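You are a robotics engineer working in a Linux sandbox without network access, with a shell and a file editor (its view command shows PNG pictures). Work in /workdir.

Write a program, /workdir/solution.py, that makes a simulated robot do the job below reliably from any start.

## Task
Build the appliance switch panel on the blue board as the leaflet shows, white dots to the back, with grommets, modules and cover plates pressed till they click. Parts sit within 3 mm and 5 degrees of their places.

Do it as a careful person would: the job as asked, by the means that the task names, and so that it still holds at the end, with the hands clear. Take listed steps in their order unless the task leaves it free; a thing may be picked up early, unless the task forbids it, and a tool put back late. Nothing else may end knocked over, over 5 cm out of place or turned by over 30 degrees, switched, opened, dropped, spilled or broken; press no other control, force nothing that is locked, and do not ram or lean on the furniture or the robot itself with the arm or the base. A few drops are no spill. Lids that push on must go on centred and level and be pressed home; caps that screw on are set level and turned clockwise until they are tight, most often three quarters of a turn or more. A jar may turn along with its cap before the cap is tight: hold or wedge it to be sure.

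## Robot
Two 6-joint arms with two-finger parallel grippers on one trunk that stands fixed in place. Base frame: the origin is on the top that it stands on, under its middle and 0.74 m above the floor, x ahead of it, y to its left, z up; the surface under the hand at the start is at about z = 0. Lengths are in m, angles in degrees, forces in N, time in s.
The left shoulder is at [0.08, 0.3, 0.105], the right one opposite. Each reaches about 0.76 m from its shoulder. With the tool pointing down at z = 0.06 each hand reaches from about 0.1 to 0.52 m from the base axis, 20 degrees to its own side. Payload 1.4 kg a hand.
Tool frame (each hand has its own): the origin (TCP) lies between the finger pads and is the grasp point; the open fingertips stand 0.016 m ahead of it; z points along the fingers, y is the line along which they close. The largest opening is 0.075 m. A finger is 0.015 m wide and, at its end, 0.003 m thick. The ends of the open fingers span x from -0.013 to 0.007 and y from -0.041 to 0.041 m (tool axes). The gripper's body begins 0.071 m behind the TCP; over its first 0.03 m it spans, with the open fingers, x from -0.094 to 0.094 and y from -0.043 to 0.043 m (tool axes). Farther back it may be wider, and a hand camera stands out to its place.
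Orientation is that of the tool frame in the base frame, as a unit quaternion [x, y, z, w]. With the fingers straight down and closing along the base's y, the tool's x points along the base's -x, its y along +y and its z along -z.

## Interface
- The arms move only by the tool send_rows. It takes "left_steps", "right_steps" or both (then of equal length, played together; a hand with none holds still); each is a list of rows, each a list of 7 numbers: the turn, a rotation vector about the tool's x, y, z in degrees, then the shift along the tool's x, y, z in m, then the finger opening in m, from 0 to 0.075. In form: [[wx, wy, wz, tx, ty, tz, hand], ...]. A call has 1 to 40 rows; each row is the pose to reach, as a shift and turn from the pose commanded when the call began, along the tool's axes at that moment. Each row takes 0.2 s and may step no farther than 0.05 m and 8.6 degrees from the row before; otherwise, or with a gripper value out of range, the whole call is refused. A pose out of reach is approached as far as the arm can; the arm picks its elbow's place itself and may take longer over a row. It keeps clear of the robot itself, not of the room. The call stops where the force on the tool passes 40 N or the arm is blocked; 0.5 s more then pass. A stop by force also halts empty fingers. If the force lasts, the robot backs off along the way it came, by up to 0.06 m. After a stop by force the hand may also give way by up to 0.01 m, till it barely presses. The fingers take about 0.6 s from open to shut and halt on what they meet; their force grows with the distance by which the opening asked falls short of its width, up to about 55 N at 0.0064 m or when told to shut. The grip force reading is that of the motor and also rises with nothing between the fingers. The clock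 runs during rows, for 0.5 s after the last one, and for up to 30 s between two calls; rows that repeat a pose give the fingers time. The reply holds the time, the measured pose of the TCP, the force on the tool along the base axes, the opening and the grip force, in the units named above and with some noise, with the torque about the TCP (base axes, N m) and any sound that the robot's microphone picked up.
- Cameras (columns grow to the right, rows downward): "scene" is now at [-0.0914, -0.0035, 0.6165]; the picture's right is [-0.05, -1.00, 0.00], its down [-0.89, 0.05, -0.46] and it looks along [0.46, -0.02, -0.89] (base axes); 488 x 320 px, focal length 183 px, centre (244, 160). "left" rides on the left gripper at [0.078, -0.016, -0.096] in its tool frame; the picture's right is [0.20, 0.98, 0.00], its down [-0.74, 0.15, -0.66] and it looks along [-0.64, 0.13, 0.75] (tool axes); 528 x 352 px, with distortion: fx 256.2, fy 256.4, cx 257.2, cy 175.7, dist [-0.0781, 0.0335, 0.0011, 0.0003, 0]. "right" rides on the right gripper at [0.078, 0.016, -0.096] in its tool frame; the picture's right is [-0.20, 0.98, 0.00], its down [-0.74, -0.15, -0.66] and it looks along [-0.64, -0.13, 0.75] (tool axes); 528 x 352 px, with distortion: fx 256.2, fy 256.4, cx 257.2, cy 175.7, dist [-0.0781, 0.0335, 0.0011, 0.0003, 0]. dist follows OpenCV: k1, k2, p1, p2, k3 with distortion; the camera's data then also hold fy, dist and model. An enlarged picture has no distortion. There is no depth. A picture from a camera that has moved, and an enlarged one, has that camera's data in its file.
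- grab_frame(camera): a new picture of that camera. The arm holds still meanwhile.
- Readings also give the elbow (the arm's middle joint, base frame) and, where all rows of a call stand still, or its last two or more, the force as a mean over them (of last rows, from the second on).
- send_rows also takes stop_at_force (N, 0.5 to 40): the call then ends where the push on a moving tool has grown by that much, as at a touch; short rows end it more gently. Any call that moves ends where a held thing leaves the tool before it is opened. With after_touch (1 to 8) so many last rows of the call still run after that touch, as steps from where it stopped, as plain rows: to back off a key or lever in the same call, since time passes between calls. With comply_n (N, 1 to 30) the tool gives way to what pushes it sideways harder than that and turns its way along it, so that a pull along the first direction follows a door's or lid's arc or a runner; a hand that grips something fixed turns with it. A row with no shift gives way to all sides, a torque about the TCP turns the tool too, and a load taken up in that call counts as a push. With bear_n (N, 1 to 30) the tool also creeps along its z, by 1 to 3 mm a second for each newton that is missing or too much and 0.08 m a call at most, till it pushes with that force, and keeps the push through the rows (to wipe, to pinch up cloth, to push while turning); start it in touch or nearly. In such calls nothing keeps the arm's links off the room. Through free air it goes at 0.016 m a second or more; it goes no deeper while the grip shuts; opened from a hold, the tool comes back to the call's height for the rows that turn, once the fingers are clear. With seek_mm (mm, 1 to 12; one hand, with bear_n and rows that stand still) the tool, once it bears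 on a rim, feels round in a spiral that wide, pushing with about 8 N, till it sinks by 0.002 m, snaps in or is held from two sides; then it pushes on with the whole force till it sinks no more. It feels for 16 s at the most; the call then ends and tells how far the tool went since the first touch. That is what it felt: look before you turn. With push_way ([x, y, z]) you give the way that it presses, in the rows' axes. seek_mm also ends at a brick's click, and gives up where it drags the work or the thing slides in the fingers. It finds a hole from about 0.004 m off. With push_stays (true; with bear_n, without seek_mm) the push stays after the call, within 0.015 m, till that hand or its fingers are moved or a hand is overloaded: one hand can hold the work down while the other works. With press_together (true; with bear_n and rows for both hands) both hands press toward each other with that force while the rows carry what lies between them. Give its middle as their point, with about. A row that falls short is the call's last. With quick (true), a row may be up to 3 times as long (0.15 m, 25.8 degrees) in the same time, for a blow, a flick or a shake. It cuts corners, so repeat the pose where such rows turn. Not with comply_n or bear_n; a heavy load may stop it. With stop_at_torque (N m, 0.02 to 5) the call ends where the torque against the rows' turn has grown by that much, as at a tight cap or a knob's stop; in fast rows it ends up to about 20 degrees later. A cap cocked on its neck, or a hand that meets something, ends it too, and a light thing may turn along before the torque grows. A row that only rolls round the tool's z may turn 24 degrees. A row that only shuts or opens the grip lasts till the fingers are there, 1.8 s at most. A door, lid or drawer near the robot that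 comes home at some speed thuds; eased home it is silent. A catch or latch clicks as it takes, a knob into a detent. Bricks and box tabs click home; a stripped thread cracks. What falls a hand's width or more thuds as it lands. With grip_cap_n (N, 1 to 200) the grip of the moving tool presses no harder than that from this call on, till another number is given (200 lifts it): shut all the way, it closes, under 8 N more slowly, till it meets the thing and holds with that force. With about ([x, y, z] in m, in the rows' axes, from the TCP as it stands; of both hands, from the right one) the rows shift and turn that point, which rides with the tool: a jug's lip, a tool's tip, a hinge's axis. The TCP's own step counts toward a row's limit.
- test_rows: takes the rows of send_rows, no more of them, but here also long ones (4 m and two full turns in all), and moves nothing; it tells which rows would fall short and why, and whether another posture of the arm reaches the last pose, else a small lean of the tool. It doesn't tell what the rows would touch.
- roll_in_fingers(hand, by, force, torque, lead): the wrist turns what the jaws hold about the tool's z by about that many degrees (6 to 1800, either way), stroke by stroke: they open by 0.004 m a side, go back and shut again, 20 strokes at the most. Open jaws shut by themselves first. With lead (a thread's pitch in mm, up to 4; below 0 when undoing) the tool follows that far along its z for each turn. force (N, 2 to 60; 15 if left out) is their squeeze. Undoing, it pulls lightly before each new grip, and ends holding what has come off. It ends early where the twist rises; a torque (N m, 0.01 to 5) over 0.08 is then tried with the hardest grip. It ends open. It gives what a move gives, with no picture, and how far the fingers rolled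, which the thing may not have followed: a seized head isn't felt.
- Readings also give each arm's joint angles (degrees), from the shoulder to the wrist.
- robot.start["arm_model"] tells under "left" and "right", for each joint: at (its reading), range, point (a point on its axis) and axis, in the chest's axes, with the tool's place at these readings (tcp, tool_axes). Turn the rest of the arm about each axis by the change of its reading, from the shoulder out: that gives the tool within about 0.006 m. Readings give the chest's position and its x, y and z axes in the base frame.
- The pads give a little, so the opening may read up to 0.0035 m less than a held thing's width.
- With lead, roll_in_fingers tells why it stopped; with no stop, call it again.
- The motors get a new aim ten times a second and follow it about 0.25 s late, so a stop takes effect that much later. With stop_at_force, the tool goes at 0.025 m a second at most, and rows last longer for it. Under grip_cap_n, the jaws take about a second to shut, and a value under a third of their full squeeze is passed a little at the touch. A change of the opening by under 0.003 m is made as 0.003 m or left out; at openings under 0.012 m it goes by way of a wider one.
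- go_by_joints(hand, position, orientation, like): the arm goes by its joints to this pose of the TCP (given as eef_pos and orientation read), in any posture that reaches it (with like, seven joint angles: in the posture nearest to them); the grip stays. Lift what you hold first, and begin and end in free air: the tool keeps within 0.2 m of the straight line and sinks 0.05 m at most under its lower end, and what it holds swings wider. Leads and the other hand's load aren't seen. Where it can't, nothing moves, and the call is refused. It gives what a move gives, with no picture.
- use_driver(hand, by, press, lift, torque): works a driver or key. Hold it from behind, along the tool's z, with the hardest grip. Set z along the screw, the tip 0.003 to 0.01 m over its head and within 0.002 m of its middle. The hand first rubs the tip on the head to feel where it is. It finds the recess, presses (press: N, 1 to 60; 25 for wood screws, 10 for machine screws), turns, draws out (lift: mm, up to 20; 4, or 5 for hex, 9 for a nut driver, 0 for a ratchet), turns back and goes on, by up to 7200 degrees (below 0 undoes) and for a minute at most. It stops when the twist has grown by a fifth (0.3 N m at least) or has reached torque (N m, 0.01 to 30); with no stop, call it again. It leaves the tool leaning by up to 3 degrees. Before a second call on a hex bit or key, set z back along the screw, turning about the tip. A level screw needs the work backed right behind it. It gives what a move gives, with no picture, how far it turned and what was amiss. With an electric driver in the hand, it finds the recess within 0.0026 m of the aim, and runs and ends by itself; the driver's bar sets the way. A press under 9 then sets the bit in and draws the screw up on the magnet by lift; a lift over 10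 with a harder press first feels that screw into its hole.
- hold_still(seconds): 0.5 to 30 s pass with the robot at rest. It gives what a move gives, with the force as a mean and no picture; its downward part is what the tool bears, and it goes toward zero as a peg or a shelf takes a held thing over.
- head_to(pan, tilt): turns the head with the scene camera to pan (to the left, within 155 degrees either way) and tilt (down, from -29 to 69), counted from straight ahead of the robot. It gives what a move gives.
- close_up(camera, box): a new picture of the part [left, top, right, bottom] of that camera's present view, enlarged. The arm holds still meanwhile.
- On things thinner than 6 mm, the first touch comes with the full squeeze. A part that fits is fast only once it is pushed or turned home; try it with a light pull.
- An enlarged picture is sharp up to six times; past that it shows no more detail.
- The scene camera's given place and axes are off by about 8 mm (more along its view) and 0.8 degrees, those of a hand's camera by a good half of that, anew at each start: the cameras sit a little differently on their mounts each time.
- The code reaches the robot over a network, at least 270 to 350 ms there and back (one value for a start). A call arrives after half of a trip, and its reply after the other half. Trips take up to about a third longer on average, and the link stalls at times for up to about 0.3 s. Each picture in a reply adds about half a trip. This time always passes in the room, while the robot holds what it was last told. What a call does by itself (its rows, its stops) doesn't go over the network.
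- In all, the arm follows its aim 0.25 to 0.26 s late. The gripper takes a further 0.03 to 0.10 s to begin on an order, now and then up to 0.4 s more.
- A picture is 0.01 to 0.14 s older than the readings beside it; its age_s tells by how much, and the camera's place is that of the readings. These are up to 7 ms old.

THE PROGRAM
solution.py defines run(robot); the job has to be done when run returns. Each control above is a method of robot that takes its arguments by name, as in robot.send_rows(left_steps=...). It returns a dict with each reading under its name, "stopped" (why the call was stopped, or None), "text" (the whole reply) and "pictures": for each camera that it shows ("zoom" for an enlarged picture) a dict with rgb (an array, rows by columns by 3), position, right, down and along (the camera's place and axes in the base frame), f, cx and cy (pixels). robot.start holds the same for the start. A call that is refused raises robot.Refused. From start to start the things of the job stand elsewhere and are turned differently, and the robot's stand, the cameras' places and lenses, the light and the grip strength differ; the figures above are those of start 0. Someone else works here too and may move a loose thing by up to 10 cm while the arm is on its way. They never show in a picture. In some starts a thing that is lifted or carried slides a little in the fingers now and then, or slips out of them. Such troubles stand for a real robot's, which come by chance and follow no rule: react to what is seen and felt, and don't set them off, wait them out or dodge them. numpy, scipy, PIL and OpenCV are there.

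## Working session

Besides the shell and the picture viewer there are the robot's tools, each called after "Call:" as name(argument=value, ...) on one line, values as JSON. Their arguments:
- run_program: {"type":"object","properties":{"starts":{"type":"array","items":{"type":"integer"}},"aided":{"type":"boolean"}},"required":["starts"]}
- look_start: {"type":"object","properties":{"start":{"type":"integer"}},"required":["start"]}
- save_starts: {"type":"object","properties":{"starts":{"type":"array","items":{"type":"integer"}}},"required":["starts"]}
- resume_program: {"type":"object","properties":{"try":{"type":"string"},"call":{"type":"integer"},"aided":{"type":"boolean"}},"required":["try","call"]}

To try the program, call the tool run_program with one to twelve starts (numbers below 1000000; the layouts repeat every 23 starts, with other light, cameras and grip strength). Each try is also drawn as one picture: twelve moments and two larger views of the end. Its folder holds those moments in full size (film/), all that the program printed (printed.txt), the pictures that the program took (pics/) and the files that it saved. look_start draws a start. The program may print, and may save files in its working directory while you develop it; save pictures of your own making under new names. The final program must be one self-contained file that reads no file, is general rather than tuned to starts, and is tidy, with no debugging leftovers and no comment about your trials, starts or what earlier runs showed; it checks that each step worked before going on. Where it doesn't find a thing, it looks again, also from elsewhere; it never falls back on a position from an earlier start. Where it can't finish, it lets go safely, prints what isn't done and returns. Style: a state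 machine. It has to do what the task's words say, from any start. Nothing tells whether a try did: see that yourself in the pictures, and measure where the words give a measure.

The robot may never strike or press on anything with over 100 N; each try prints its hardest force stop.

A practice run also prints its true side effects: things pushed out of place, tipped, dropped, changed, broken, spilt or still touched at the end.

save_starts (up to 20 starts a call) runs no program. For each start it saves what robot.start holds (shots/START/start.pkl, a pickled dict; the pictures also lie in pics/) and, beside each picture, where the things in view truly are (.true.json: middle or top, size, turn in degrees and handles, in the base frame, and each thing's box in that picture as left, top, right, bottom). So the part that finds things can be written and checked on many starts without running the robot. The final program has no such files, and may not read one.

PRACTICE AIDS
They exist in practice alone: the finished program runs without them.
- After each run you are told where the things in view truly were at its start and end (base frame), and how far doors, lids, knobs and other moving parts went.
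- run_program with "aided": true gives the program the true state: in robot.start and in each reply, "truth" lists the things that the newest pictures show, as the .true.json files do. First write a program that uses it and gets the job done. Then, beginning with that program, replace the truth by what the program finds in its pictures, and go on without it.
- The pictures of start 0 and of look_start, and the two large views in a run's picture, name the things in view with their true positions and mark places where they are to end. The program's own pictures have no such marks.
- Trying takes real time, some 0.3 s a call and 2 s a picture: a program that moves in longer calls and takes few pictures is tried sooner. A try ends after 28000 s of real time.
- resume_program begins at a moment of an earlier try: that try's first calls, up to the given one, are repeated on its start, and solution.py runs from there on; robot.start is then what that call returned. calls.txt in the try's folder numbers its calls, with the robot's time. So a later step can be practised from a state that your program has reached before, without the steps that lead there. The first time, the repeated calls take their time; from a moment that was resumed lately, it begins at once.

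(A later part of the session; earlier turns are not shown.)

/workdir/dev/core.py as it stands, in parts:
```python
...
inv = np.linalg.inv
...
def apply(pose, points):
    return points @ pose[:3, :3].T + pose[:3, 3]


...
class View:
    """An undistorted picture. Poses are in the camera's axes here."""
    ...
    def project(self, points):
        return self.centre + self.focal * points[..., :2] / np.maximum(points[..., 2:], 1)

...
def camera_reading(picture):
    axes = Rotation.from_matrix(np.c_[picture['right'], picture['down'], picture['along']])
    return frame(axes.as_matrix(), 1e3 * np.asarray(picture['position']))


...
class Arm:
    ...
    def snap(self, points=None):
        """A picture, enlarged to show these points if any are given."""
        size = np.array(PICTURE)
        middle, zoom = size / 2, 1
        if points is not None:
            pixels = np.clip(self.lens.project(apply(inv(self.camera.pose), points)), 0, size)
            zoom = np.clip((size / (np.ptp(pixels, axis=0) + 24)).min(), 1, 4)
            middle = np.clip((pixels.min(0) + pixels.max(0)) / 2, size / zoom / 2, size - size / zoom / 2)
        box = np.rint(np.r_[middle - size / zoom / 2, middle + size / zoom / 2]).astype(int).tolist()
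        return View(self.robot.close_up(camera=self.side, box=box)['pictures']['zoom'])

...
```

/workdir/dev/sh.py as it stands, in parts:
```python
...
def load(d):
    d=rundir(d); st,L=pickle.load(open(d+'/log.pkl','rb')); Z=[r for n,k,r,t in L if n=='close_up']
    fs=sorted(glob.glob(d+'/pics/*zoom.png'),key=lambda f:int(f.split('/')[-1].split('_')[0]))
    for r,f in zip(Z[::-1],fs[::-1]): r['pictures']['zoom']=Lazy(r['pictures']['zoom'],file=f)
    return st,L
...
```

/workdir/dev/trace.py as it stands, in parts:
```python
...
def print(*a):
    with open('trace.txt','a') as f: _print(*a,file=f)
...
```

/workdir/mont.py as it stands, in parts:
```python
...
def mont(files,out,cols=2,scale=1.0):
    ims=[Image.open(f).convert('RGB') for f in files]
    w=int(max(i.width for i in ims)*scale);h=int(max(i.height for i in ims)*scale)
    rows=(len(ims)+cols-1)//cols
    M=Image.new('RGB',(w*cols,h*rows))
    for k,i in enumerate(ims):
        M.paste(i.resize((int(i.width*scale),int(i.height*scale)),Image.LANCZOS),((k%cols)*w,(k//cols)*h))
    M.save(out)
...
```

View /workdir/runs/042_start161/film.png

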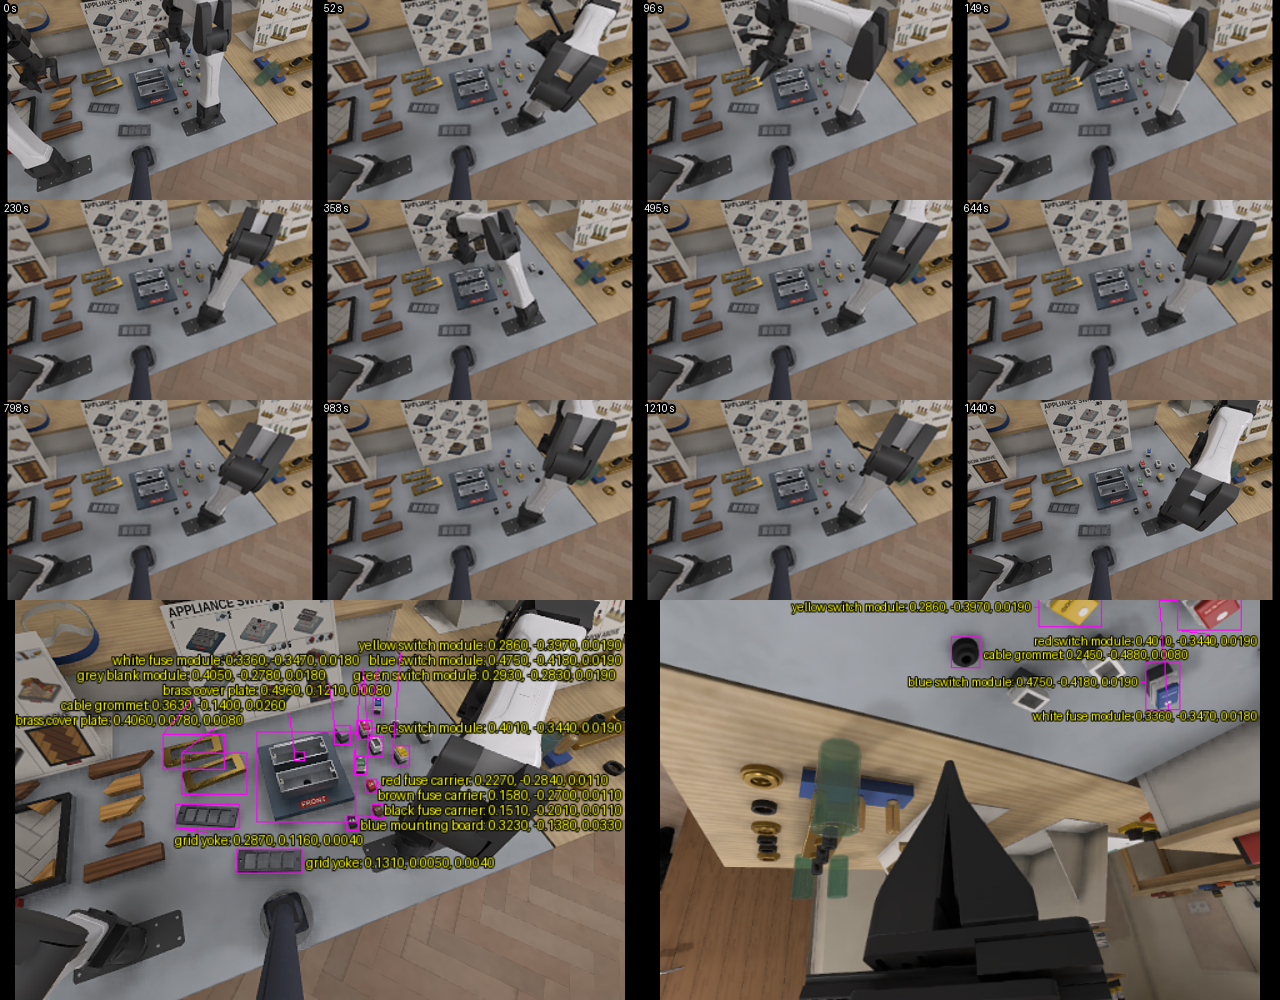

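```bash
cd /workdir/dev; export OMP_NUM_THREADS=1; python3 sh.py 042:161 3 0.8 363 368 379 380 384:392; cat dbg.py; python3 - <<'E'
from dbg import *
st,L=load('042_start161')
for i in (365,366,367,369,371): print(i,L[i][2]['right_joint angles'],L[i][2]['right_elbow'],L[i][2]['right_eef_pos'],L[i][2]['right_orientation'],L[i][2]['right_wrist_torque'])
print(L[366][2]['text'])
E
```

```text
8
import sys,pickle,time; sys.path.insert(0,'/workdir/dev')
from core import *
from sh import load,mont,rundir
np.set_printoptions(precision=2,suppress=True,linewidth=200)
U=np.r_[[1/DEG]*3,[1]*3]
def draw(view,items,scene=(),k=2,im=None):
    if im is None: im=cv2.resize((255*(view.rgb/255.)**.7).astype(np.uint8),None,fx=k,fy=k,interpolation=cv2.INTER_CUBIC)
    for sh,T in items:
        P,_,_=view.samples(sh,T,[s for s in scene if s[1] is not T])
        for x,y in np.round((view.project(P)+.5)*k-.5).astype(int): im[y,x]=(255,0,255); im[y,x+1]=(0,255,0); im[y+1,x]=(255,0,255); im[y+1,x+1]=(0,255,0)
    return im
class Fake:
    def __init__(s,run): s.start,s.log=load(run); s.i=0
    def __getattr__(s,n):
        def f(**k):
            while s.log[s.i][0]!=n: s.i+=1
            s.i+=1; s.last=s.log[s.i-1][2]; return s.last
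        return f
import glob
KN={k.name:k for k in KINDS+(STAND,)}
def shape_of(n): return KN[n].shape if isinstance(n,str) else hand_shape(round(n,1))
def guess_name(f):
    n=f['shape']
    if isinstance(n,str) or 'calibrate' in f['by']: return n
    return {220:'board',50:'yoke',59:'cover',34.6:'module',0:'grommet',24.5:'carrier',297:'leaflet'}.get(round(n,1),n)
KN['module']=FUSE
def fits(d):
    d=rundir(d); L=load(d.split('/')[-1])[1]; F=pickle.load(open(d+'/fits.pkl','rb')); V={}
    for f in F:
        f['pic']=list(L[f['i']][2]['pictures'].values())[0]; f['r']=Match(*f['r']); f['shape']=guess_name(f); f['sc']=[(shape_of(a),b) for a,b in f['scene']]; f['run']=d.split('/')[-1]
    return F
def job(run,i=None):
    """the job's state at the last checkpoint up to call i"""
    import core
    G=core.__dict__
    if '_load' not in G: exec(open('/workdir/dev/rec.py').read().replace('View.__init__,View.match=_init,_match',''),G)
    C=pickle.load(open(rundir(run)+'/chk.pkl','rb')); key=[k for k in C if i is None or k[0]<=i][-1]
    class R: Refused=KeyError
    return G['_load'](C[key],R())
365 [-45.8, 3.8, 0.0, 116.3, 84.4, 91.9, -1.5] [0.0861, -0.327, 0.3681] [0.1531, -0.4048, 0.0972] [0.365, 0.906, 0.07, -0.201] [-0.03, -0.03, -0.01]
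366 [-70.1, 18.5, 0.0, 113.8, 60.4, 57.1, 58.6] [0.095, -0.3971, 0.355] [0.2634, -0.5031, 0.0515] [0.873, 0.385, 0.291, -0.077] [0.01, 0.02, 0.0]
367 [-69.9, 18.5, 0.0, 113.8, 60.4, 57.0, 58.7] [0.096, -0.3971, 0.355] [0.2642, -0.5031, 0.0516] [0.872, 0.385, 0.291, -0.078] [-0.07, 0.0, 0.03]
369 [-70.0, 18.7, 0.0, 113.7, 60.7, 56.8, 59.0] [0.096, -0.3979, 0.3551] [0.2645, -0.5031, 0.0519] [0.873, 0.381, 0.293, -0.081] [-0.09, -0.03, 0.02]
371 [-69.7, 19.6, 0.0, 114.3, 61.0, 56.4, 59.0] [0.0981, -0.4021, 0.354] [0.2641, -0.497, 0.0477] [0.872, 0.377, 0.297, -0.097] [-0.21, -0.02, -0.03]
clock: 250.9
left_eef_pos: [0.1751, 0.4388, 0.1985]
left_orientation: [-0.413, 0.885, 0.092, 0.196]
left_contact_force: [0.0, 0.1, -0.5]
left_wrist_torque: [-0.01, -0.03, 0.02]
left_opening: 0.075
left_grip_force: 0.0
left_joint angles: [-50.3, -30.1, 0.0, 110.1, 75.0, 89.9, -0.3]
left_elbow: [-0.0122, 0.214, 0.333]
right_eef_pos: [0.2634, -0.5031, 0.0515]
right_orientation: [0.873, 0.385, 0.291, -0.077]
right_contact_force: [0.2, 0.4, 3.4]
right_wrist_torque: [0.01, 0.02, 0.0]
right_opening: 0.0243
right_grip_force: 55.2
right_joint angles: [-70.1, 18.5, 0.0, 113.8, 60.4, 57.1, 58.6]
right_elbow: [0.095, -0.3971, 0.355]
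right joints allow a turn about the tool's z of: [50.0, -190.0]
the right forearm leant on something, up to 10 N
chest position: [-0.0002, 0.0, 0.1051]
chest axes: [[1.0, 0.0, 0.0], [0.0, 1.0, -0.0002], [0.0, 0.0002, 1.0]]
head pan, tilt: [-20.0, 60.8]
```

View /workdir/pics/m.png

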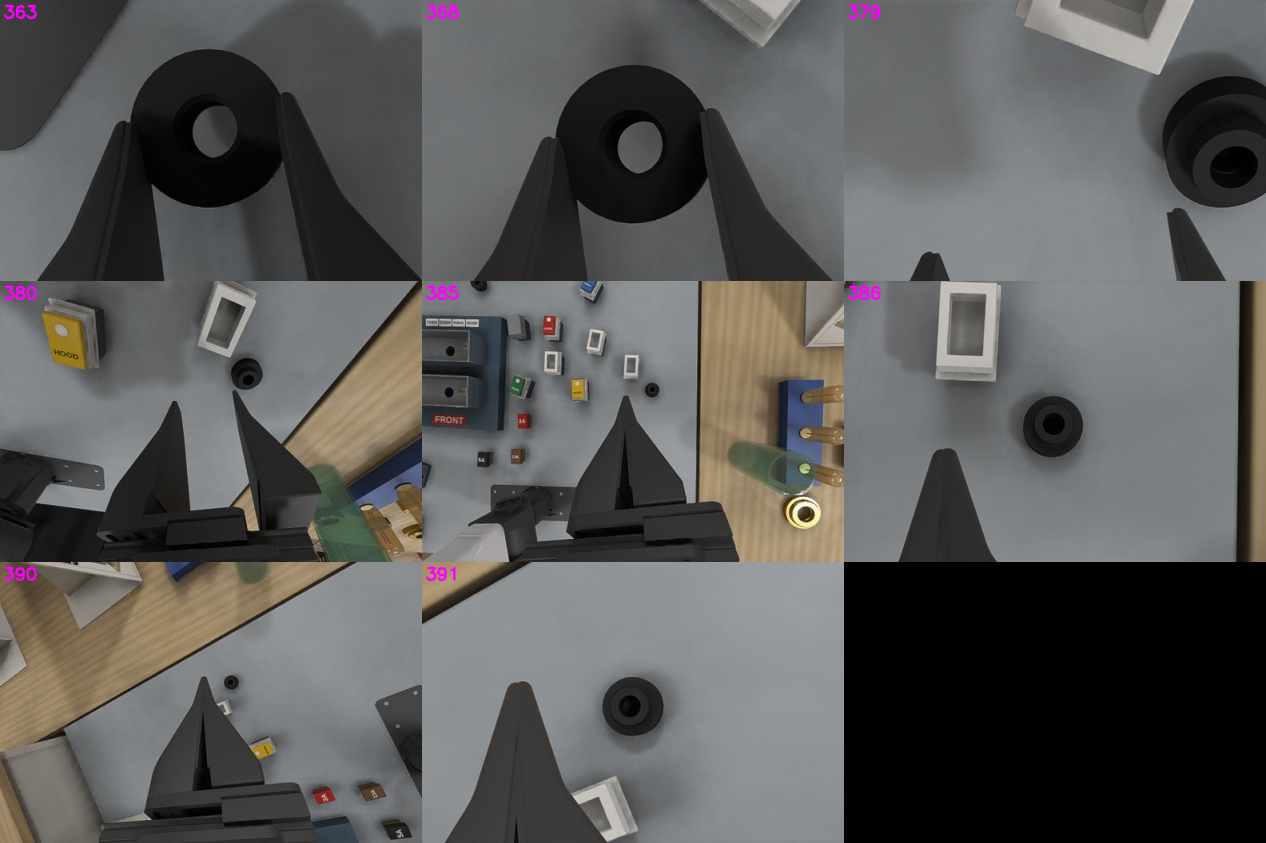

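```bash
cd /workdir; cat src/35_fallen.py
```

```text
# ---------------------------------------------------------------- vision for fallen parts

SPAN = 20           # how many cells round a place a fallen part is looked for
RANGE = 280.0       # the usual distance from the camera

# poses: of a shape about its middle; rows: for each, its edges over a square of cells; half: that square's half side;
# full: the evidence of the usual pose when all its edges show.
Aspects = namedtuple('Aspects', 'poses rows half full')
Lead = namedtuple('Lead', 'score pose match')
CLEAR, FAINT = 1.7, 1.42        # scores of leads


def evidence(places, ways):
    """Weights for edge points, given as complex numbers; those that one line in a picture could match count less."""
    gaps = (places[:, None] - places) * ways.conj()
    alike = ((ways[:, None] * ways.conj()) ** 2).real.clip(0) * np.exp(-(gaps.real / 2) ** 2 - np.abs(gaps.imag) / 12)
    weights = alike.sum(1) ** -0.5
    return weights / np.sqrt(weights @ alike @ weights + 1e-9)


def thinned(points, normals):
    some = slice(None, None, len(points) // 200 + 1)
    return points[some], normals[some] @ (1, 1j)


@cache
def aspects(shape):
    """A shape as seen from all sides."""
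    half = int(shape.radius / shape.cell) + 3
    side = 2 * half + 1
    eye = View(dict(rgb=np.zeros((3 * side, 3 * side, 3)), f=3 * RANGE / shape.cell, cx=1.5 * side, cy=1.5 * side))
    poses, rows, totals = [], [], []
    for index, z in enumerate(np.linspace(-0.99, 0.99, 120)):
        bearing = index * 0.618 % 1 * np.pi         # every part looks much the same after half a turn
        sight = np.r_[np.sqrt(1 - z * z) * np.array([np.cos(bearing), np.sin(bearing)]), z]
        pose = inv(facing(sight)) @ shift(*-shape.middle)
        points, ways = thinned(*eye.samples(shape, raised(pose, RANGE), [])[:2])
        places = (eye.project(points) - eye.centre) @ (1, 1j) / 3
        weights = evidence(places, ways)
        totals.append(weights.sum())
        for roll in range(0, 360, 10 if shape.small else 5):
            spun = np.exp(1j * roll * DEG)
            cells = np.rint(places * spun + half * (1 + 1j))
            columns = 2 * np.clip(cells.imag * side + cells.real, 0, side * side - 1).astype(int)
            values = weights * (ways * spun) ** 2
            row = np.r_[values.real, values.imag], np.r_[columns, columns + 1], [0, 2 * len(ways)]
            rows.append(sparse.csr_matrix(row, (1, 2 * side * side), np.float32))
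            poses.append(turn(z=roll) @ pose)
    return Aspects(poses, sparse.vstack(rows, 'csr'), half, np.percentile(totals, 75))


@cache
def skin(shape):
    """Points all over a shape's faces, and the faces' normals."""
    random, rows = np.random.default_rng(0), []
    for corners, _ in shape.solids:
        hull = ConvexHull(corners)
        for triangle, plane in zip(corners[hull.simplices], hull.equations):
            count = random.poisson(norm(np.cross(*triangle[1:] - triangle[0])) / (4 * shape.cell) ** 2)
            rows += [np.r_[point, plane[:3]] for point in random.dirichlet((1, 1, 1), count) @ triangle]
    return np.hsplit(np.array(rows), 2)


class Patch:
    """The edges round a place in a picture, as seen head on, less those of the known things."""

    def __init__(self, view, shape, place, known):
        self.shape, self.aspects = shape, aspects(shape)
        self.aim, self.focal, self.half = facing(place), norm(place) / shape.cell, self.aspects.half + SPAN
        rays = self.aim[:3, :3] @ inv([[self.focal, 0, self.half], [0, self.focal, self.half], [0, 0, 1]])
        image = cv2.GaussianBlur(view.image, (0, 0), 0.4 * view.focal / self.focal)
        field = edge_field(warped(image, view.lens @ rays, (2 * self.half + 1,) * 2)) @ (1, 1j)
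        explained, (cells, ways) = np.zeros_like(field), self.cells(known[0], known[1] @ (1, 1j))
        np.add.at(explained, cells, ways ** 2)
        field *= 1 - (12 * (field * blurred(explained, 1.2).conj()).real / (np.abs(field) + 1e-6)).clip(0, 1)
        self.field = blurred(field, 0.8).astype(np.complex64)

    def cells(self, points, ways):
        """The rows and columns on which these edge points fall, and the ways of those that do."""
        points = apply(inv(self.aim), points)
        cells = np.rint(self.focal * points[:, :2] / points[:, 2:] + self.half).astype(int)
        inside = ((cells >= 0) & (cells <= 2 * self.half)).all(1)
        return (cells[inside, 1], cells[inside, 0]), ways[inside]

    def score(self, points, normals):
        (y, x), ways = self.cells(*thinned(points, normals))
        return evidence(x + 1j * y, ways) @ (self.field[y, x] * ways.conj() ** 2).real / self.aspects.full

    def sightings(self, count):
        """The likeliest poses of the shape here, each with its score."""
        poses, rows, half, full = self.aspects
        places = 2 * np.argwhere(cv2.blur(np.abs(self.field), (half, half))[half:-half:2, half:-half:2] > 0.12)
        if not len(places):
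            return []
        windows = np.array([self.field[y:y + 2 * half + 1, x:x + 2 * half + 1].ravel() for y, x in places])
        scores = rows @ windows.view(np.float32).T / full
        found = []
        for aspect in np.argsort(-scores.max(1))[:count]:
            y, x = places[scores[aspect].argmax()] - SPAN
            place = self.aim @ shift(*self.shape.cell * np.array([x, y, self.focal]))
            found.append((scores[aspect].max(), place @ poses[aspect]))
        return found


def blurred(field, sigma):
    return cv2.GaussianBlur(field.real, (0, 0), sigma) + 1j * cv2.GaussianBlur(field.imag, (0, 0), sigma)


class Relief:
    """The height of the known things all over the table, by the millimetre."""

    def __init__(self, things):
        self.heights = np.zeros(np.ptp(AREA, axis=0).astype(int)[::-1], np.float32)
        solids = [apply(thing.pose, solid.corners) for thing in things for solid in thing.kind.shape.solids]
        for corners in sorted(solids, key=lambda corners: corners[:, 2].max()):
            footprint = cv2.convexHull((corners[:, :2] - AREA[0]).astype(np.int32))
            cv2.fillConvexPoly(self.heights, footprint, corners[:, 2].max())
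        self.widened = cv2.dilate(self.heights, np.ones((9, 9), np.uint8))

    @staticmethod
    def gaps(points, heights):
        cells = np.clip((points[..., :2] - AREA[0]).astype(int), 0, np.array(heights.shape[::-1]) - 1)
        return points[..., 2] - heights[cells[..., 1], cells[..., 0]]

    def landed(self, shape, pose, eye):
        """The pose, moved along the line of sight to where the shape meets what lies below."""
        points, normals = skin(shape)
        middle = apply(pose, shape.middle)
        moves = np.outer(np.arange(0, 130, 2) - middle[2], (eye - middle) / (eye - middle)[2])
        gaps = np.percentile(self.gaps(apply(pose, points - 3 * normals) + moves[:, None], self.heights), 2, axis=1)
        return shift(*moves[np.argmin(np.abs(gaps - 3) + 0.25 * np.abs(moves[:, 2]))]) @ pose

    def unrest(self, shape, pose):
        """By how many mm the shape, at this pose, fails to be propped up from all sides."""
        points = apply(pose, np.r_[skin(shape)[0], shape.corners])
        gaps = self.gaps(points, self.widened)
        props = points[gaps < max(gaps.min(), 0) + 3 * shape.cell] - apply(pose, shape.middle)
        return max(gaps.min() - 4, 0) + max(-points[:, 2].min() - 6, 0) + max(-(props @ circle(2, 0).T).max(0).min(), 0)


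class Hunt:
    """The search for a fallen part, which may lie anywhere and any way up, from where the arm stands."""

    def __init__(self, world, part):
        self.arm, self.part, self.shape = world.arm, part, part.kind.shape
        self.view = self.arm.snap()
        world.review(self.view)
        self.camera = self.arm.camera.pose
        self.scene = world.scene() + [(ARM_FOOT, inv(self.camera) @ shift(*self.arm.linkage.base))]
        self.relief = Relief([thing for thing in world.things if thing.placed and thing is not world.stand])
        spots = self.grid(25, 0)
        self.mat = self.view.colour(spots[self.view.shows(spots, self.scene)])

    def grid(self, step, z):
        """Points all over the table, in the camera's axes."""
        xs, ys = (np.arange(*ends + step / 2, step) for ends in AREA.T)
        return apply(inv(self.camera), np.array([(x, y, z) for x in xs for y in ys]))

    def known(self, view):
        """The edge points of the known things, and their normals."""
        samples = [view.samples(*item, [other for other in self.scene if other is not item])[:2] for item in self.scene]
        return [np.concatenate(column) for column in zip(*samples)]

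    def likeness(self, pose):
        """How well the colours in the picture suit the part at this pose, from 0 to 1."""
        points, normals = skin(self.shape)
        tops, names = zip(*self.part.kind.coats, (np.inf, self.part.colour))
        coat = np.searchsorted(tops, points[:, 2] - 0.01 * normals[:, 2])
        colours = np.array([COLOURS[name] for name in names])[coat]
        points, normals = apply(pose, points), normals @ pose[:3, :3].T
        front = (normals * points).sum(1) < -0.25 * norm(points, axis=1)
        front &= ~self.view.hidden(points, [(self.shape, pose)])
        seen = front & self.view.shows(points, self.scene[:1])
        light = 0.45 + 0.35 * (normals[seen] @ self.camera[2, :3]).clip(0)
        ratios = self.view.rgb[self.view.pixels(points[seen])] / self.mat / light[:, None]
        return (1 - misfit(ratios, colours[seen], glare_cost=0.3) / 0.3).clip(0).sum() / (front.sum() + 2)

    def odds(self, pose):
        """What speaks for this pose, apart from the edges: its colours, its standing or resting, and its nearness."""
        place = self.camera @ pose
        standing = 0.08 * np.exp(-(tilt(place) / 6) ** 2)
        unrest = min(self.relief.unrest(self.shape, place) / (20 * self.shape.cell), 0.5)
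        way = min(norm((apply(place, self.shape.middle) - self.part.middle)[:2]) / 1500, 0.15) * self.part.seen
        return self.likeness(pose) + standing - unrest - way

    def rated(self, sightings):
        """The sightings, each brought to rest and rated, the best first."""
        rated = []
        for score, pose in sightings:
            landed = inv(self.camera) @ self.relief.landed(self.shape, self.camera @ pose, self.camera[:3, 3])
            rated.append((score + 0.4 * self.odds(landed) - abs(np.log(landed[2, 3] / pose[2, 3])) / 2, landed))
        return sorted(rated, key=lambda sighting: -sighting[0])

    def places(self):
        """The likeliest places, the best first."""
        known, step = self.known(self.view), 2 * SPAN * self.shape.cell
        low, high = self.grid(step, 15), self.grid(step, 62)
        gaps = self.relief.gaps(apply(self.camera, high)[:, None] + circle(step, 0), self.relief.heights)
        places = np.r_[low, high[gaps.min(1) < 45]]
        large = [(shape, pose) for shape, pose in self.scene[1:] if not shape.small]
        places = places[self.view.shows(places, large) & (norm(places, axis=1) < 1.6 * RANGE)]
        sightings = [one for place in places for one in Patch(self.view, self.shape, place, known).sightings(12)]
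        best = []
        for _, pose in self.rated(sightings):
            place = apply(pose, self.shape.middle)
            if all(norm(place - other) > 20 * self.shape.cell for other in best):
                best.append(place)
        return best

    def leads(self, place, hints=()):
        """What an enlarged picture of this place shows."""
        view = self.arm.snap(apply(self.camera @ shift(*place), circle(3 * self.shape.radius, 0)))
        patch = Patch(view, self.shape, place, self.known(view))

        def refined(pose):
            if self.part.kind is YOKE and tilt(self.camera @ pose) > 90:        # its two faces look alike
                pose = pose @ shift(z=YOKE_TOP) @ turn(x=180)
            eye = inv(pose)[:3, 3] - self.shape.middle
            cov = np.diag(spread(5, 5, self.shape.cell, self.shape.cell) ** 2)
            cov[3:, 3:] += np.outer(eye, eye) * 0.025 ** 2
            about = adjoint(shift(*self.shape.middle))
            match = view.match(self.shape, pose, about @ cov @ about.T, self.scene)
            points, normals, _ = view.samples(self.shape, match.pose, self.scene)
            edges = match.support * match.share ** 0.5 + patch.score(points, normals)
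            return Lead(edges + self.odds(match.pose), self.camera @ match.pose, match)

        poses = [pose for _, pose in self.rated(patch.sightings(150))[:14]]
        leads = sorted(map(refined, [*poses, *hints]), key=lambda lead: -lead.score)
        return leads + [refined(lead.match.pose @ turn(z=yaw)) for lead in leads[:3] for yaw in (0, 180)]

    def best(self, hints):
        """The best few leads, all different, from the likeliest places and from these poses; the very best first."""
        hints = [inv(self.camera) @ hint for hint in hints]
        leads = [lead for place in self.places()[:3] for lead in self.leads(place)]
        for place in (apply(hint, self.shape.middle) for hint in hints[:1]):
            if self.view.shows(place[None], self.scene[:1]).all():
                leads += self.leads(place, hints)
        best, least = [], max([FAINT] + [lead.score - 0.2 for lead in leads])
        for lead in sorted(leads, key=lambda lead: -lead.score):
            if lead.score > least and not any(agree(self.shape, lead, other, 6) for other in best):
                best.append(lead)
        return best


def agree(shape, first, second, degrees=12):
    """Whether two leads show the shape at the same place and the same way up."""
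    between = inv(first.pose) @ second.pose
    return norm(apply(between, shape.middle) - shape.middle) < 12 and tilt(between) < degrees
```

```bash
cd /workdir; cat src/30_vision.py
```

```text
# ---------------------------------------------------------------- vision

Match = namedtuple('Match', 'pose twist cov support share')
GUESSES = np.random.default_rng(0).normal(size=(3000, 6)) * np.linspace(0, 1.4, 3000)[:, None] ** 0.5


def warped(image, mapping, size):
    flags = cv2.INTER_LINEAR | cv2.WARP_INVERSE_MAP
    return cv2.warpPerspective(image, mapping, size, flags=flags, borderValue=[np.nan] * 3)


def edge_field(image):
    """For each pixel the cosine and sine of twice its slope's direction; they fade where there is no edge."""
    gx, gy = (np.nan_to_num(cv2.Sobel(image, cv2.CV_32F, *order, scale=1 / 8)) for order in ((1, 0), (0, 1)))
    return np.stack([gx * gx - gy * gy, 2 * gx * gy], -1).sum(2) / ((gx * gx + gy * gy).sum(2)[..., None] + 25)


def balance(slopes):
    """Weights for edge points that give those across a thing as much say as those along it."""
    telling = slopes[:, 3:5] ** 2 / (slopes[:, 3:] ** 2).sum(1, keepdims=True)
    weights = (telling / (telling.sum(0) + 0.05 * len(slopes))).sum(1) + 0.2 / len(slopes)
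    return weights / weights.sum()


def misfit(seen, colours, glare_cost=0.1):
    """How far what is seen is from each of these colours, in the light and with the glare that suit best."""
    light = np.arange(0.7, 1.5, 0.05).reshape(-1, 1, 1)
    rest = seen - light * colours
    glare = rest.mean(2, keepdims=True).clip(0, 0.7)
    return (norm(rest - glare, axis=2) + glare_cost * glare[..., 0]).min(0)


class View:
    """An undistorted picture. Poses are in the camera's axes here."""

    def __init__(self, picture):
        self.rgb = picture['rgb']
        self.focal = picture['f']
        self.centre = np.array([picture['cx'], picture['cy']]) - 0.5
        self.lens = np.array([[self.focal, 0, self.centre[0]], [0, self.focal, self.centre[1]], [0, 0, 1]])
        self.size = np.array(self.rgb.shape[1::-1])
        self.image = cv2.GaussianBlur(16 * np.sqrt(self.rgb.astype(np.float32) + 8), (0, 0), 0.7)

    def project(self, points):
        return self.centre + self.focal * points[..., :2] / np.maximum(points[..., 2:], 1)

    def hidden(self, points, scene):
        """Which points lie behind one of the scene's (shape, pose)."""
        x, y = self.project(points).T
        hidden = np.zeros(len(points), bool)
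        for shape, pose in scene:
            for corners, planes in shape.solids:
                outline = self.project(apply(pose, corners))
                (left, top), (right, bottom) = outline.min(0), outline.max(0)
                near = np.flatnonzero((x > left) & (x < right) & (y > top) & (y < bottom) & ~hidden)
                if len(near):
                    planes = planes @ inv(pose)
                    slope = 1e-9 - planes[:, :3] @ points[near].T
                    crossing = 1 - (0.12 + planes[:, 3:]) / slope
                    way_in, way_out = np.where(slope < 0, crossing, 0).max(0), np.where(slope > 0, crossing, 1).min(0)
                    hidden[near] = way_in.clip(0) < way_out.clip(max=1)
        return hidden

    def shows(self, points, scene):
        """Which points lie in the picture, with none of the scene's (shape, pose) before them."""
        pixels = self.project(points)
        seen = ((pixels > 3) & (pixels < self.size - 4)).all(1) & (points[:, 2] > 20)
        seen[seen] = ~self.hidden(points[seen], scene)
        return seen

    def samples(self, shape, pose, scene):
        """Points on the edges in sight, the edges' normals in the picture, and the share that is in sight."""
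        ends = apply(pose, shape.edges)
        gap = max(4.0, 1.2 * self.focal / max(pose[2, 3], 50))
        length = norm(self.project(ends[:, 1]) - self.project(ends[:, 0]), axis=1)
        count = np.floor(np.minimum(length / gap, 200) + np.arange(len(ends)) * 0.618 % 1).astype(int)
        edge = np.repeat(np.arange(len(ends)), count)
        along = (np.arange(len(edge)) - np.repeat(np.cumsum(count) - count, count) + 0.5) / count[edge]
        direction = ends[edge, 1] - ends[edge, 0]
        points = ends[edge, 0] + direction * along[:, None]
        facing = ~self.hidden(points, [(shape, pose)])
        points, direction = points[facing], direction[facing]
        seen = self.shows(points, scene)
        tangent = self.project(points + 1e-3 * direction) - self.project(points)
        tangent /= norm(tangent, axis=1, keepdims=True) + 1e-12
        return points[seen], (tangent[:, ::-1] * (-1, 1))[seen], seen.sum() / max(len(seen), 1)

    def slopes(self, points, normals, pose):
        """How far each edge point moves along its normal, in pixels, with a twist of the thing."""
        depth = points[:, 2:]
        push = np.c_[normals, -(normals * points[:, :2] / depth).sum(1)] * self.focal / depth @ pose[:3, :3]
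        return np.c_[np.cross(apply(inv(pose), points), push), push]

    def contrast(self, points, normals, reach):
        """The offsets along each normal, in half pixels, and the picture's contrast across it there."""
        offsets = np.arange(-2 * reach - 2, 2 * reach + 3) / 2
        profile = 0
        for aside in (-1.5, 0, 1.5):
            middle = self.project(points) + aside * normals[:, ::-1] * (1, -1)
            grid = (middle[:, None] + offsets[:, None] * normals[:, None]).astype(np.float32)
            profile = profile + cv2.remap(self.image, grid, None, cv2.INTER_CUBIC, borderMode=cv2.BORDER_REPLICATE)
        return offsets[1:-1], np.sqrt(((profile[:, 2:] - profile[:, :-2]) ** 2).mean(2)) / 3

    def edges(self, points, normals, reach):
        """The offsets of the contrast's peaks along each normal, and how clear each is (0 to 1)."""
        offsets, contrast = self.contrast(points, normals, reach)
        left, middle, right = contrast[:, :-2], contrast[:, 1:-1], contrast[:, 2:]
        peak = (middle > left) & (middle >= right)
        fine = 0.25 * (left - right) / np.minimum(left + right - 2 * middle, -1e-6)
        return offsets[1:-1] + fine * peak, peak * middle ** 2 / (middle ** 2 + 3)

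    def guess(self, shape, pose, cov, scene):
        """The pose within this uncertainty whose edges fall best on the picture's."""
        points, normals, _ = self.samples(shape, pose, scene)
        if len(points) < 12:
            return pose
        some = slice(None, None, len(points) // 250 + 1)
        twists = GUESSES @ np.linalg.cholesky(cov).T
        slopes = self.slopes(points[some], normals[some], pose)
        moves = slopes @ twists.T
        reach = int(min(3 * moves.std() + 4, 80))
        _, clear = self.edges(points[some], normals[some], reach)
        blur = max(2.0, 0.4 * moves.std())
        clear = cv2.dilate(clear.astype(np.float32), np.ones((1, int(blur) | 1), np.uint8))
        clear = np.pad(cv2.GaussianBlur(clear, (0, 1), blur / 2), ((0, 0), (1, 1)))
        index = np.clip(np.rint(2 * moves).astype(int) + 2 * reach + 1, 0, clear.shape[1] - 1)
        score = balance(slopes) @ np.take_along_axis(clear, index, 1) - 0.004 * (GUESSES ** 2).sum(1)
        return pose @ from_twist(twists[score.argmax()])

    def match(self, shape, expected, cov, scene):
        """Fits the shape's edges to the picture, near the expected pose.

        Gives the pose, what the edges alone say (a twist from that pose and its
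        covariance), how well the picture supports them and the share of them in sight.
        """
        cov = cov + np.diag(spread(0.1, 0.1, 0.15, 0.15) ** 2)
        sliding = np.diag(np.diag(cov) * (1e-4, 1e-4, 1e-4, 1, 1e-4, 1e-4))
        pose = expected
        for leeway in (cov, cov / 12) if shape.small else (cov, cov / 12, sliding):
            pose = self.guess(shape, pose, leeway, scene)
        for width in (1.2, 0.8, 0.5, 0.35):
            points, normals, share = self.samples(shape, pose, scene)
            if len(points) < 12:
                return Match(pose, None, None, 0.0, 0.0)
            width = max(width * self.focal / points[:, 2].mean(), 0.7)
            offsets, clear = self.edges(points, normals, int(3 * width + 2))
            slopes = self.slopes(points, normals, pose)
            prior = to_twist(inv(pose) @ expected)
            twist = np.zeros(6)
            for _ in range(4):
                weight = clear * np.exp(-0.5 * ((offsets - (slopes @ twist)[:, None]) / width) ** 2)
                support = balance(slopes) @ weight.max(1)
                weight /= (weight.sum(1, keepdims=True) + 0.15) * 4 * width ** 2
                info = slopes.T @ (slopes * weight.sum(1, keepdims=True))
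                pull = slopes.T @ (weight * offsets).sum(1)
                twist = np.linalg.solve(info + inv(cov), pull + np.linalg.solve(cov, prior))
            pose = pose @ from_twist(twist)
        alone = inv(info + np.diag(spread(30, 30, 50, 50) ** -2))
        return Match(pose, alone @ (pull - info @ twist), alone, support, share)

    def pixels(self, points):
        x, y = np.clip(np.rint(self.project(points)).astype(int), 0, self.size - 1).T
        return y, x

    def colour(self, points):
        return np.median(self.rgb[self.pixels(points)], 0)

    def plain(self, points):
        """Whether these points are all of about one colour."""
        colours = self.image[self.pixels(points)]
        return np.percentile(norm(colours - np.median(colours, 0), axis=1), 75) < 9

    def tint(self, kind, pose, scene):
        """Which of its colours a thing of this kind has at this pose, if any; the mat round it is the measure."""
        scene = [(kind.shape, pose), *scene]
        around = circle(2, 0) * np.r_[1.4 * kind.shape.extent + 10, 0]
        patch, mat = (points[self.shows(points, scene)] for points in (apply(pose, kind.patch), apply(pose, around)))
        if min(len(patch), len(mat)) < 4:
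            return None
        ratio = self.colour(patch) / (self.colour(mat) + 1)
        misfits = misfit(ratio, np.array([COLOURS[name] for name in kind.colours]))
        return kind.colours[np.argmin(misfits)] if min(misfits) < 0.16 else None

    def spot(self, camera, kind, area):
        """Poses on the table, within the area, at which the picture shows something like this kind's face."""
        edges = kind.face.edges
        radius = norm(edges[..., :2], axis=2).max()
        cell, (pitch, least) = kind.shape.cell, (10, 0.45) if kind.shape.small else (4, 0.35)
        plane = inv(camera) @ shift(*area[0], edges[0, 0, 2]) @ np.diag([cell, cell, 1, 1])
        size = tuple(((area[1] - area[0]) / cell).astype(int).tolist())
        from_above = warped(self.image, self.lens @ plane[:3, [0, 1, 3]], size)
        field = cv2.split(cv2.GaussianBlur(edge_field(from_above), (0, 0), 0.7))

        pairs = [(a + (b - a) * t, b - a) for a, b in edges for t in np.arange(0.5, norm(b - a)) / norm(b - a)]
        points, ways = (np.array(column) @ (1, 1j, 0) for column in zip(*pairs))
        half = int(radius / cell) + 2
        yaws = np.arange(0, 1 if kind is GROMMET else 180, pitch)
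        best, turned = np.zeros_like(field)
        for yaw in yaws:
            spun = np.exp(1j * yaw * DEG)
            cells = np.rint(points * spun / cell + half * (1 + 1j))
            kernel = np.zeros((2 * half + 1,) * 2, complex)
            values = -(ways * spun / np.abs(ways)) ** 2 / len(ways)
            np.add.at(kernel, (cells.imag.astype(int), cells.real.astype(int)), values)
            score = cv2.filter2D(field[0], -1, kernel.real) + cv2.filter2D(field[1], -1, kernel.imag)
            turned[score > best] = yaw
            best = np.maximum(best, score)
        peaks = np.argwhere((best == cv2.dilate(best, np.ones((15, 15), np.uint8))) & (best > least))
        peaks = sorted(peaks.tolist(), key=lambda peak: -best[tuple(peak)])
        return [inv(camera) @ shift(*(area[0] + cell * np.array([column, row]))) @ turn(z=turned[row, column] - 180)
                for row, column in peaks[:30]]
```

```bash
cd /workdir/dev; export OMP_NUM_THREADS=1; python3 - <<'E'
from dbg import *
st,L=load('042_start161')
ims=[]
for i,(n,k,r,t) in enumerate(L[:470]):
    if n=='close_up' and k['box'][2]-k['box'][0]>500:
        p=r['pictures']['zoom']; v=View({**p,'rgb':p['rgb']}); C=camera_reading(p)
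        c=apply(inv(C),np.array([190,-680,100.]))
        px=v.project(c[None])[0]
        if c[2]>0 and 0<px[0]<528 and 0<px[1]<352:
            m=p['rgb'].copy(); cv2.putText(m,str(i),(4,22),0,.7,(255,0,255),2); ims.append(m); print(i,C[:3,3])
mont(ims[:6],2,1.3)
E
```

```text
380 [ 352.1 -469.7  164.1]
385 [ 234.7 -508.   376.4]
465 [ 358.7 -424.8  251.1]
```

View /workdir/pics/m.png

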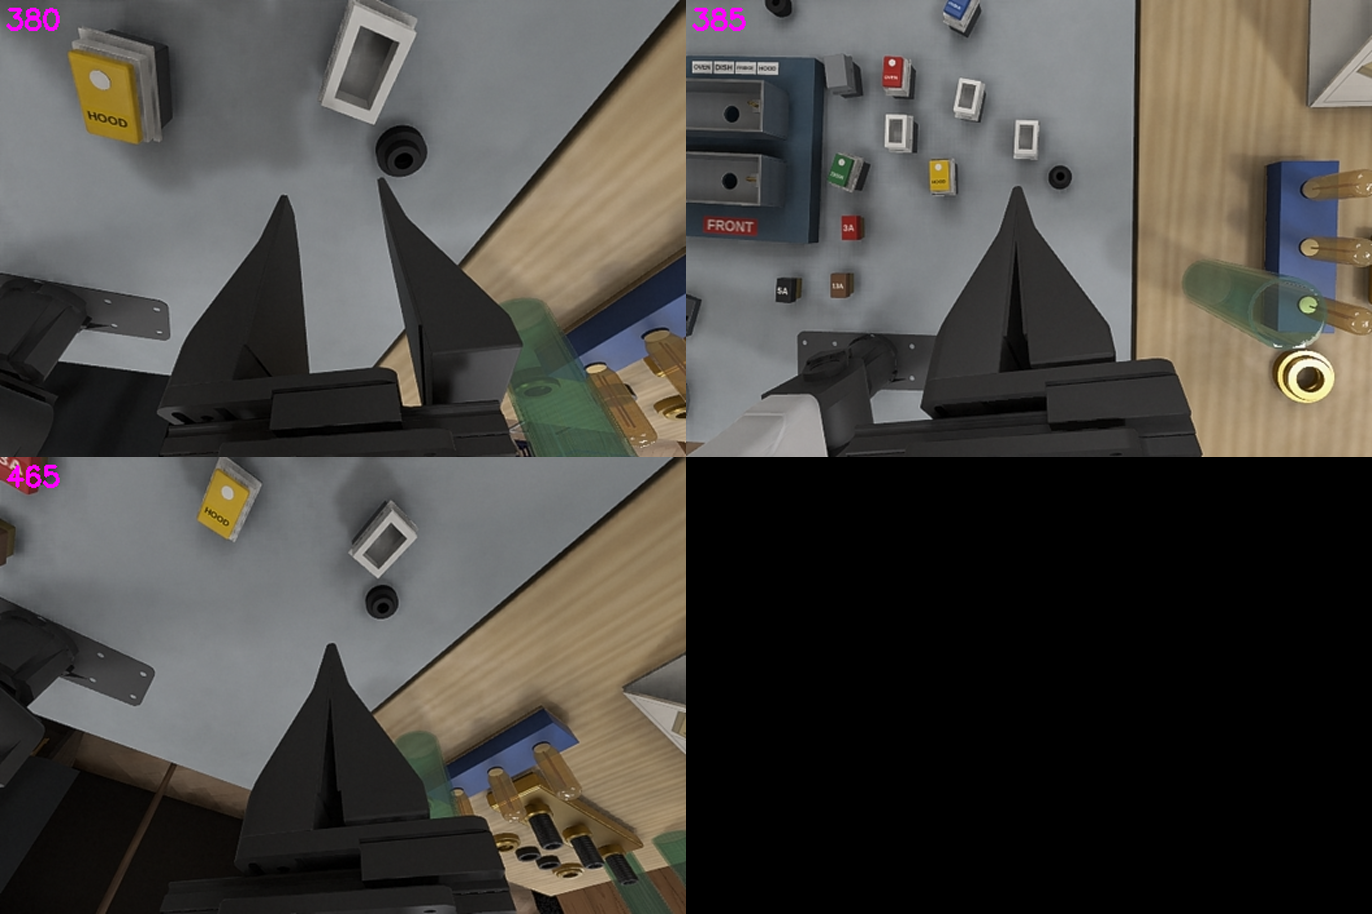

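```bash
cd /workdir/dev; export OMP_NUM_THREADS=1; python3 - <<'E'
from dbg import *
st,L=load('042_start161')
p=L[385][2]['pictures']['zoom']; C=camera_reading(p)
def ray(px): d=C[:3,:3]@np.array([(px[0]-p['cx'])/p['f'],(px[1]-p['cy'])/p['f'],1]); return d
def at(px,z): d=ray(px); return C[:3,3]+d*(z-C[2,3])/d[2]
print('edge',at((346,20),0),at((344,260),0)); b=at((399,216),0); print('base',b)
for z in (100,130,150,170): print(z,at((463,241),z), at((463-28,241),z))
ims=[]
for r in ('042_start161','042_start130','042_start141','042_start142','042_start143','042_start144'):
    st,L=load(r); ims.append(st['pictures']['scene']['rgb'])
mont(ims,2,1.3)
E
```

```text
edge [ 465.69 -622.04    0.  ] [ 103.11 -629.81    0.  ]
base [ 173.06 -709.97    0.  ]
100 [ 163.78 -726.39  100.  ] [ 162.8  -696.31  100.  ]
130 [ 171.48 -702.68  130.  ] [ 170.6  -675.87  130.  ]
150 [ 176.61 -686.88  150.  ] [ 175.8  -662.24  150.  ]
170 [ 181.74 -671.08  170.  ] [ 181.01 -648.62  170.  ]
```

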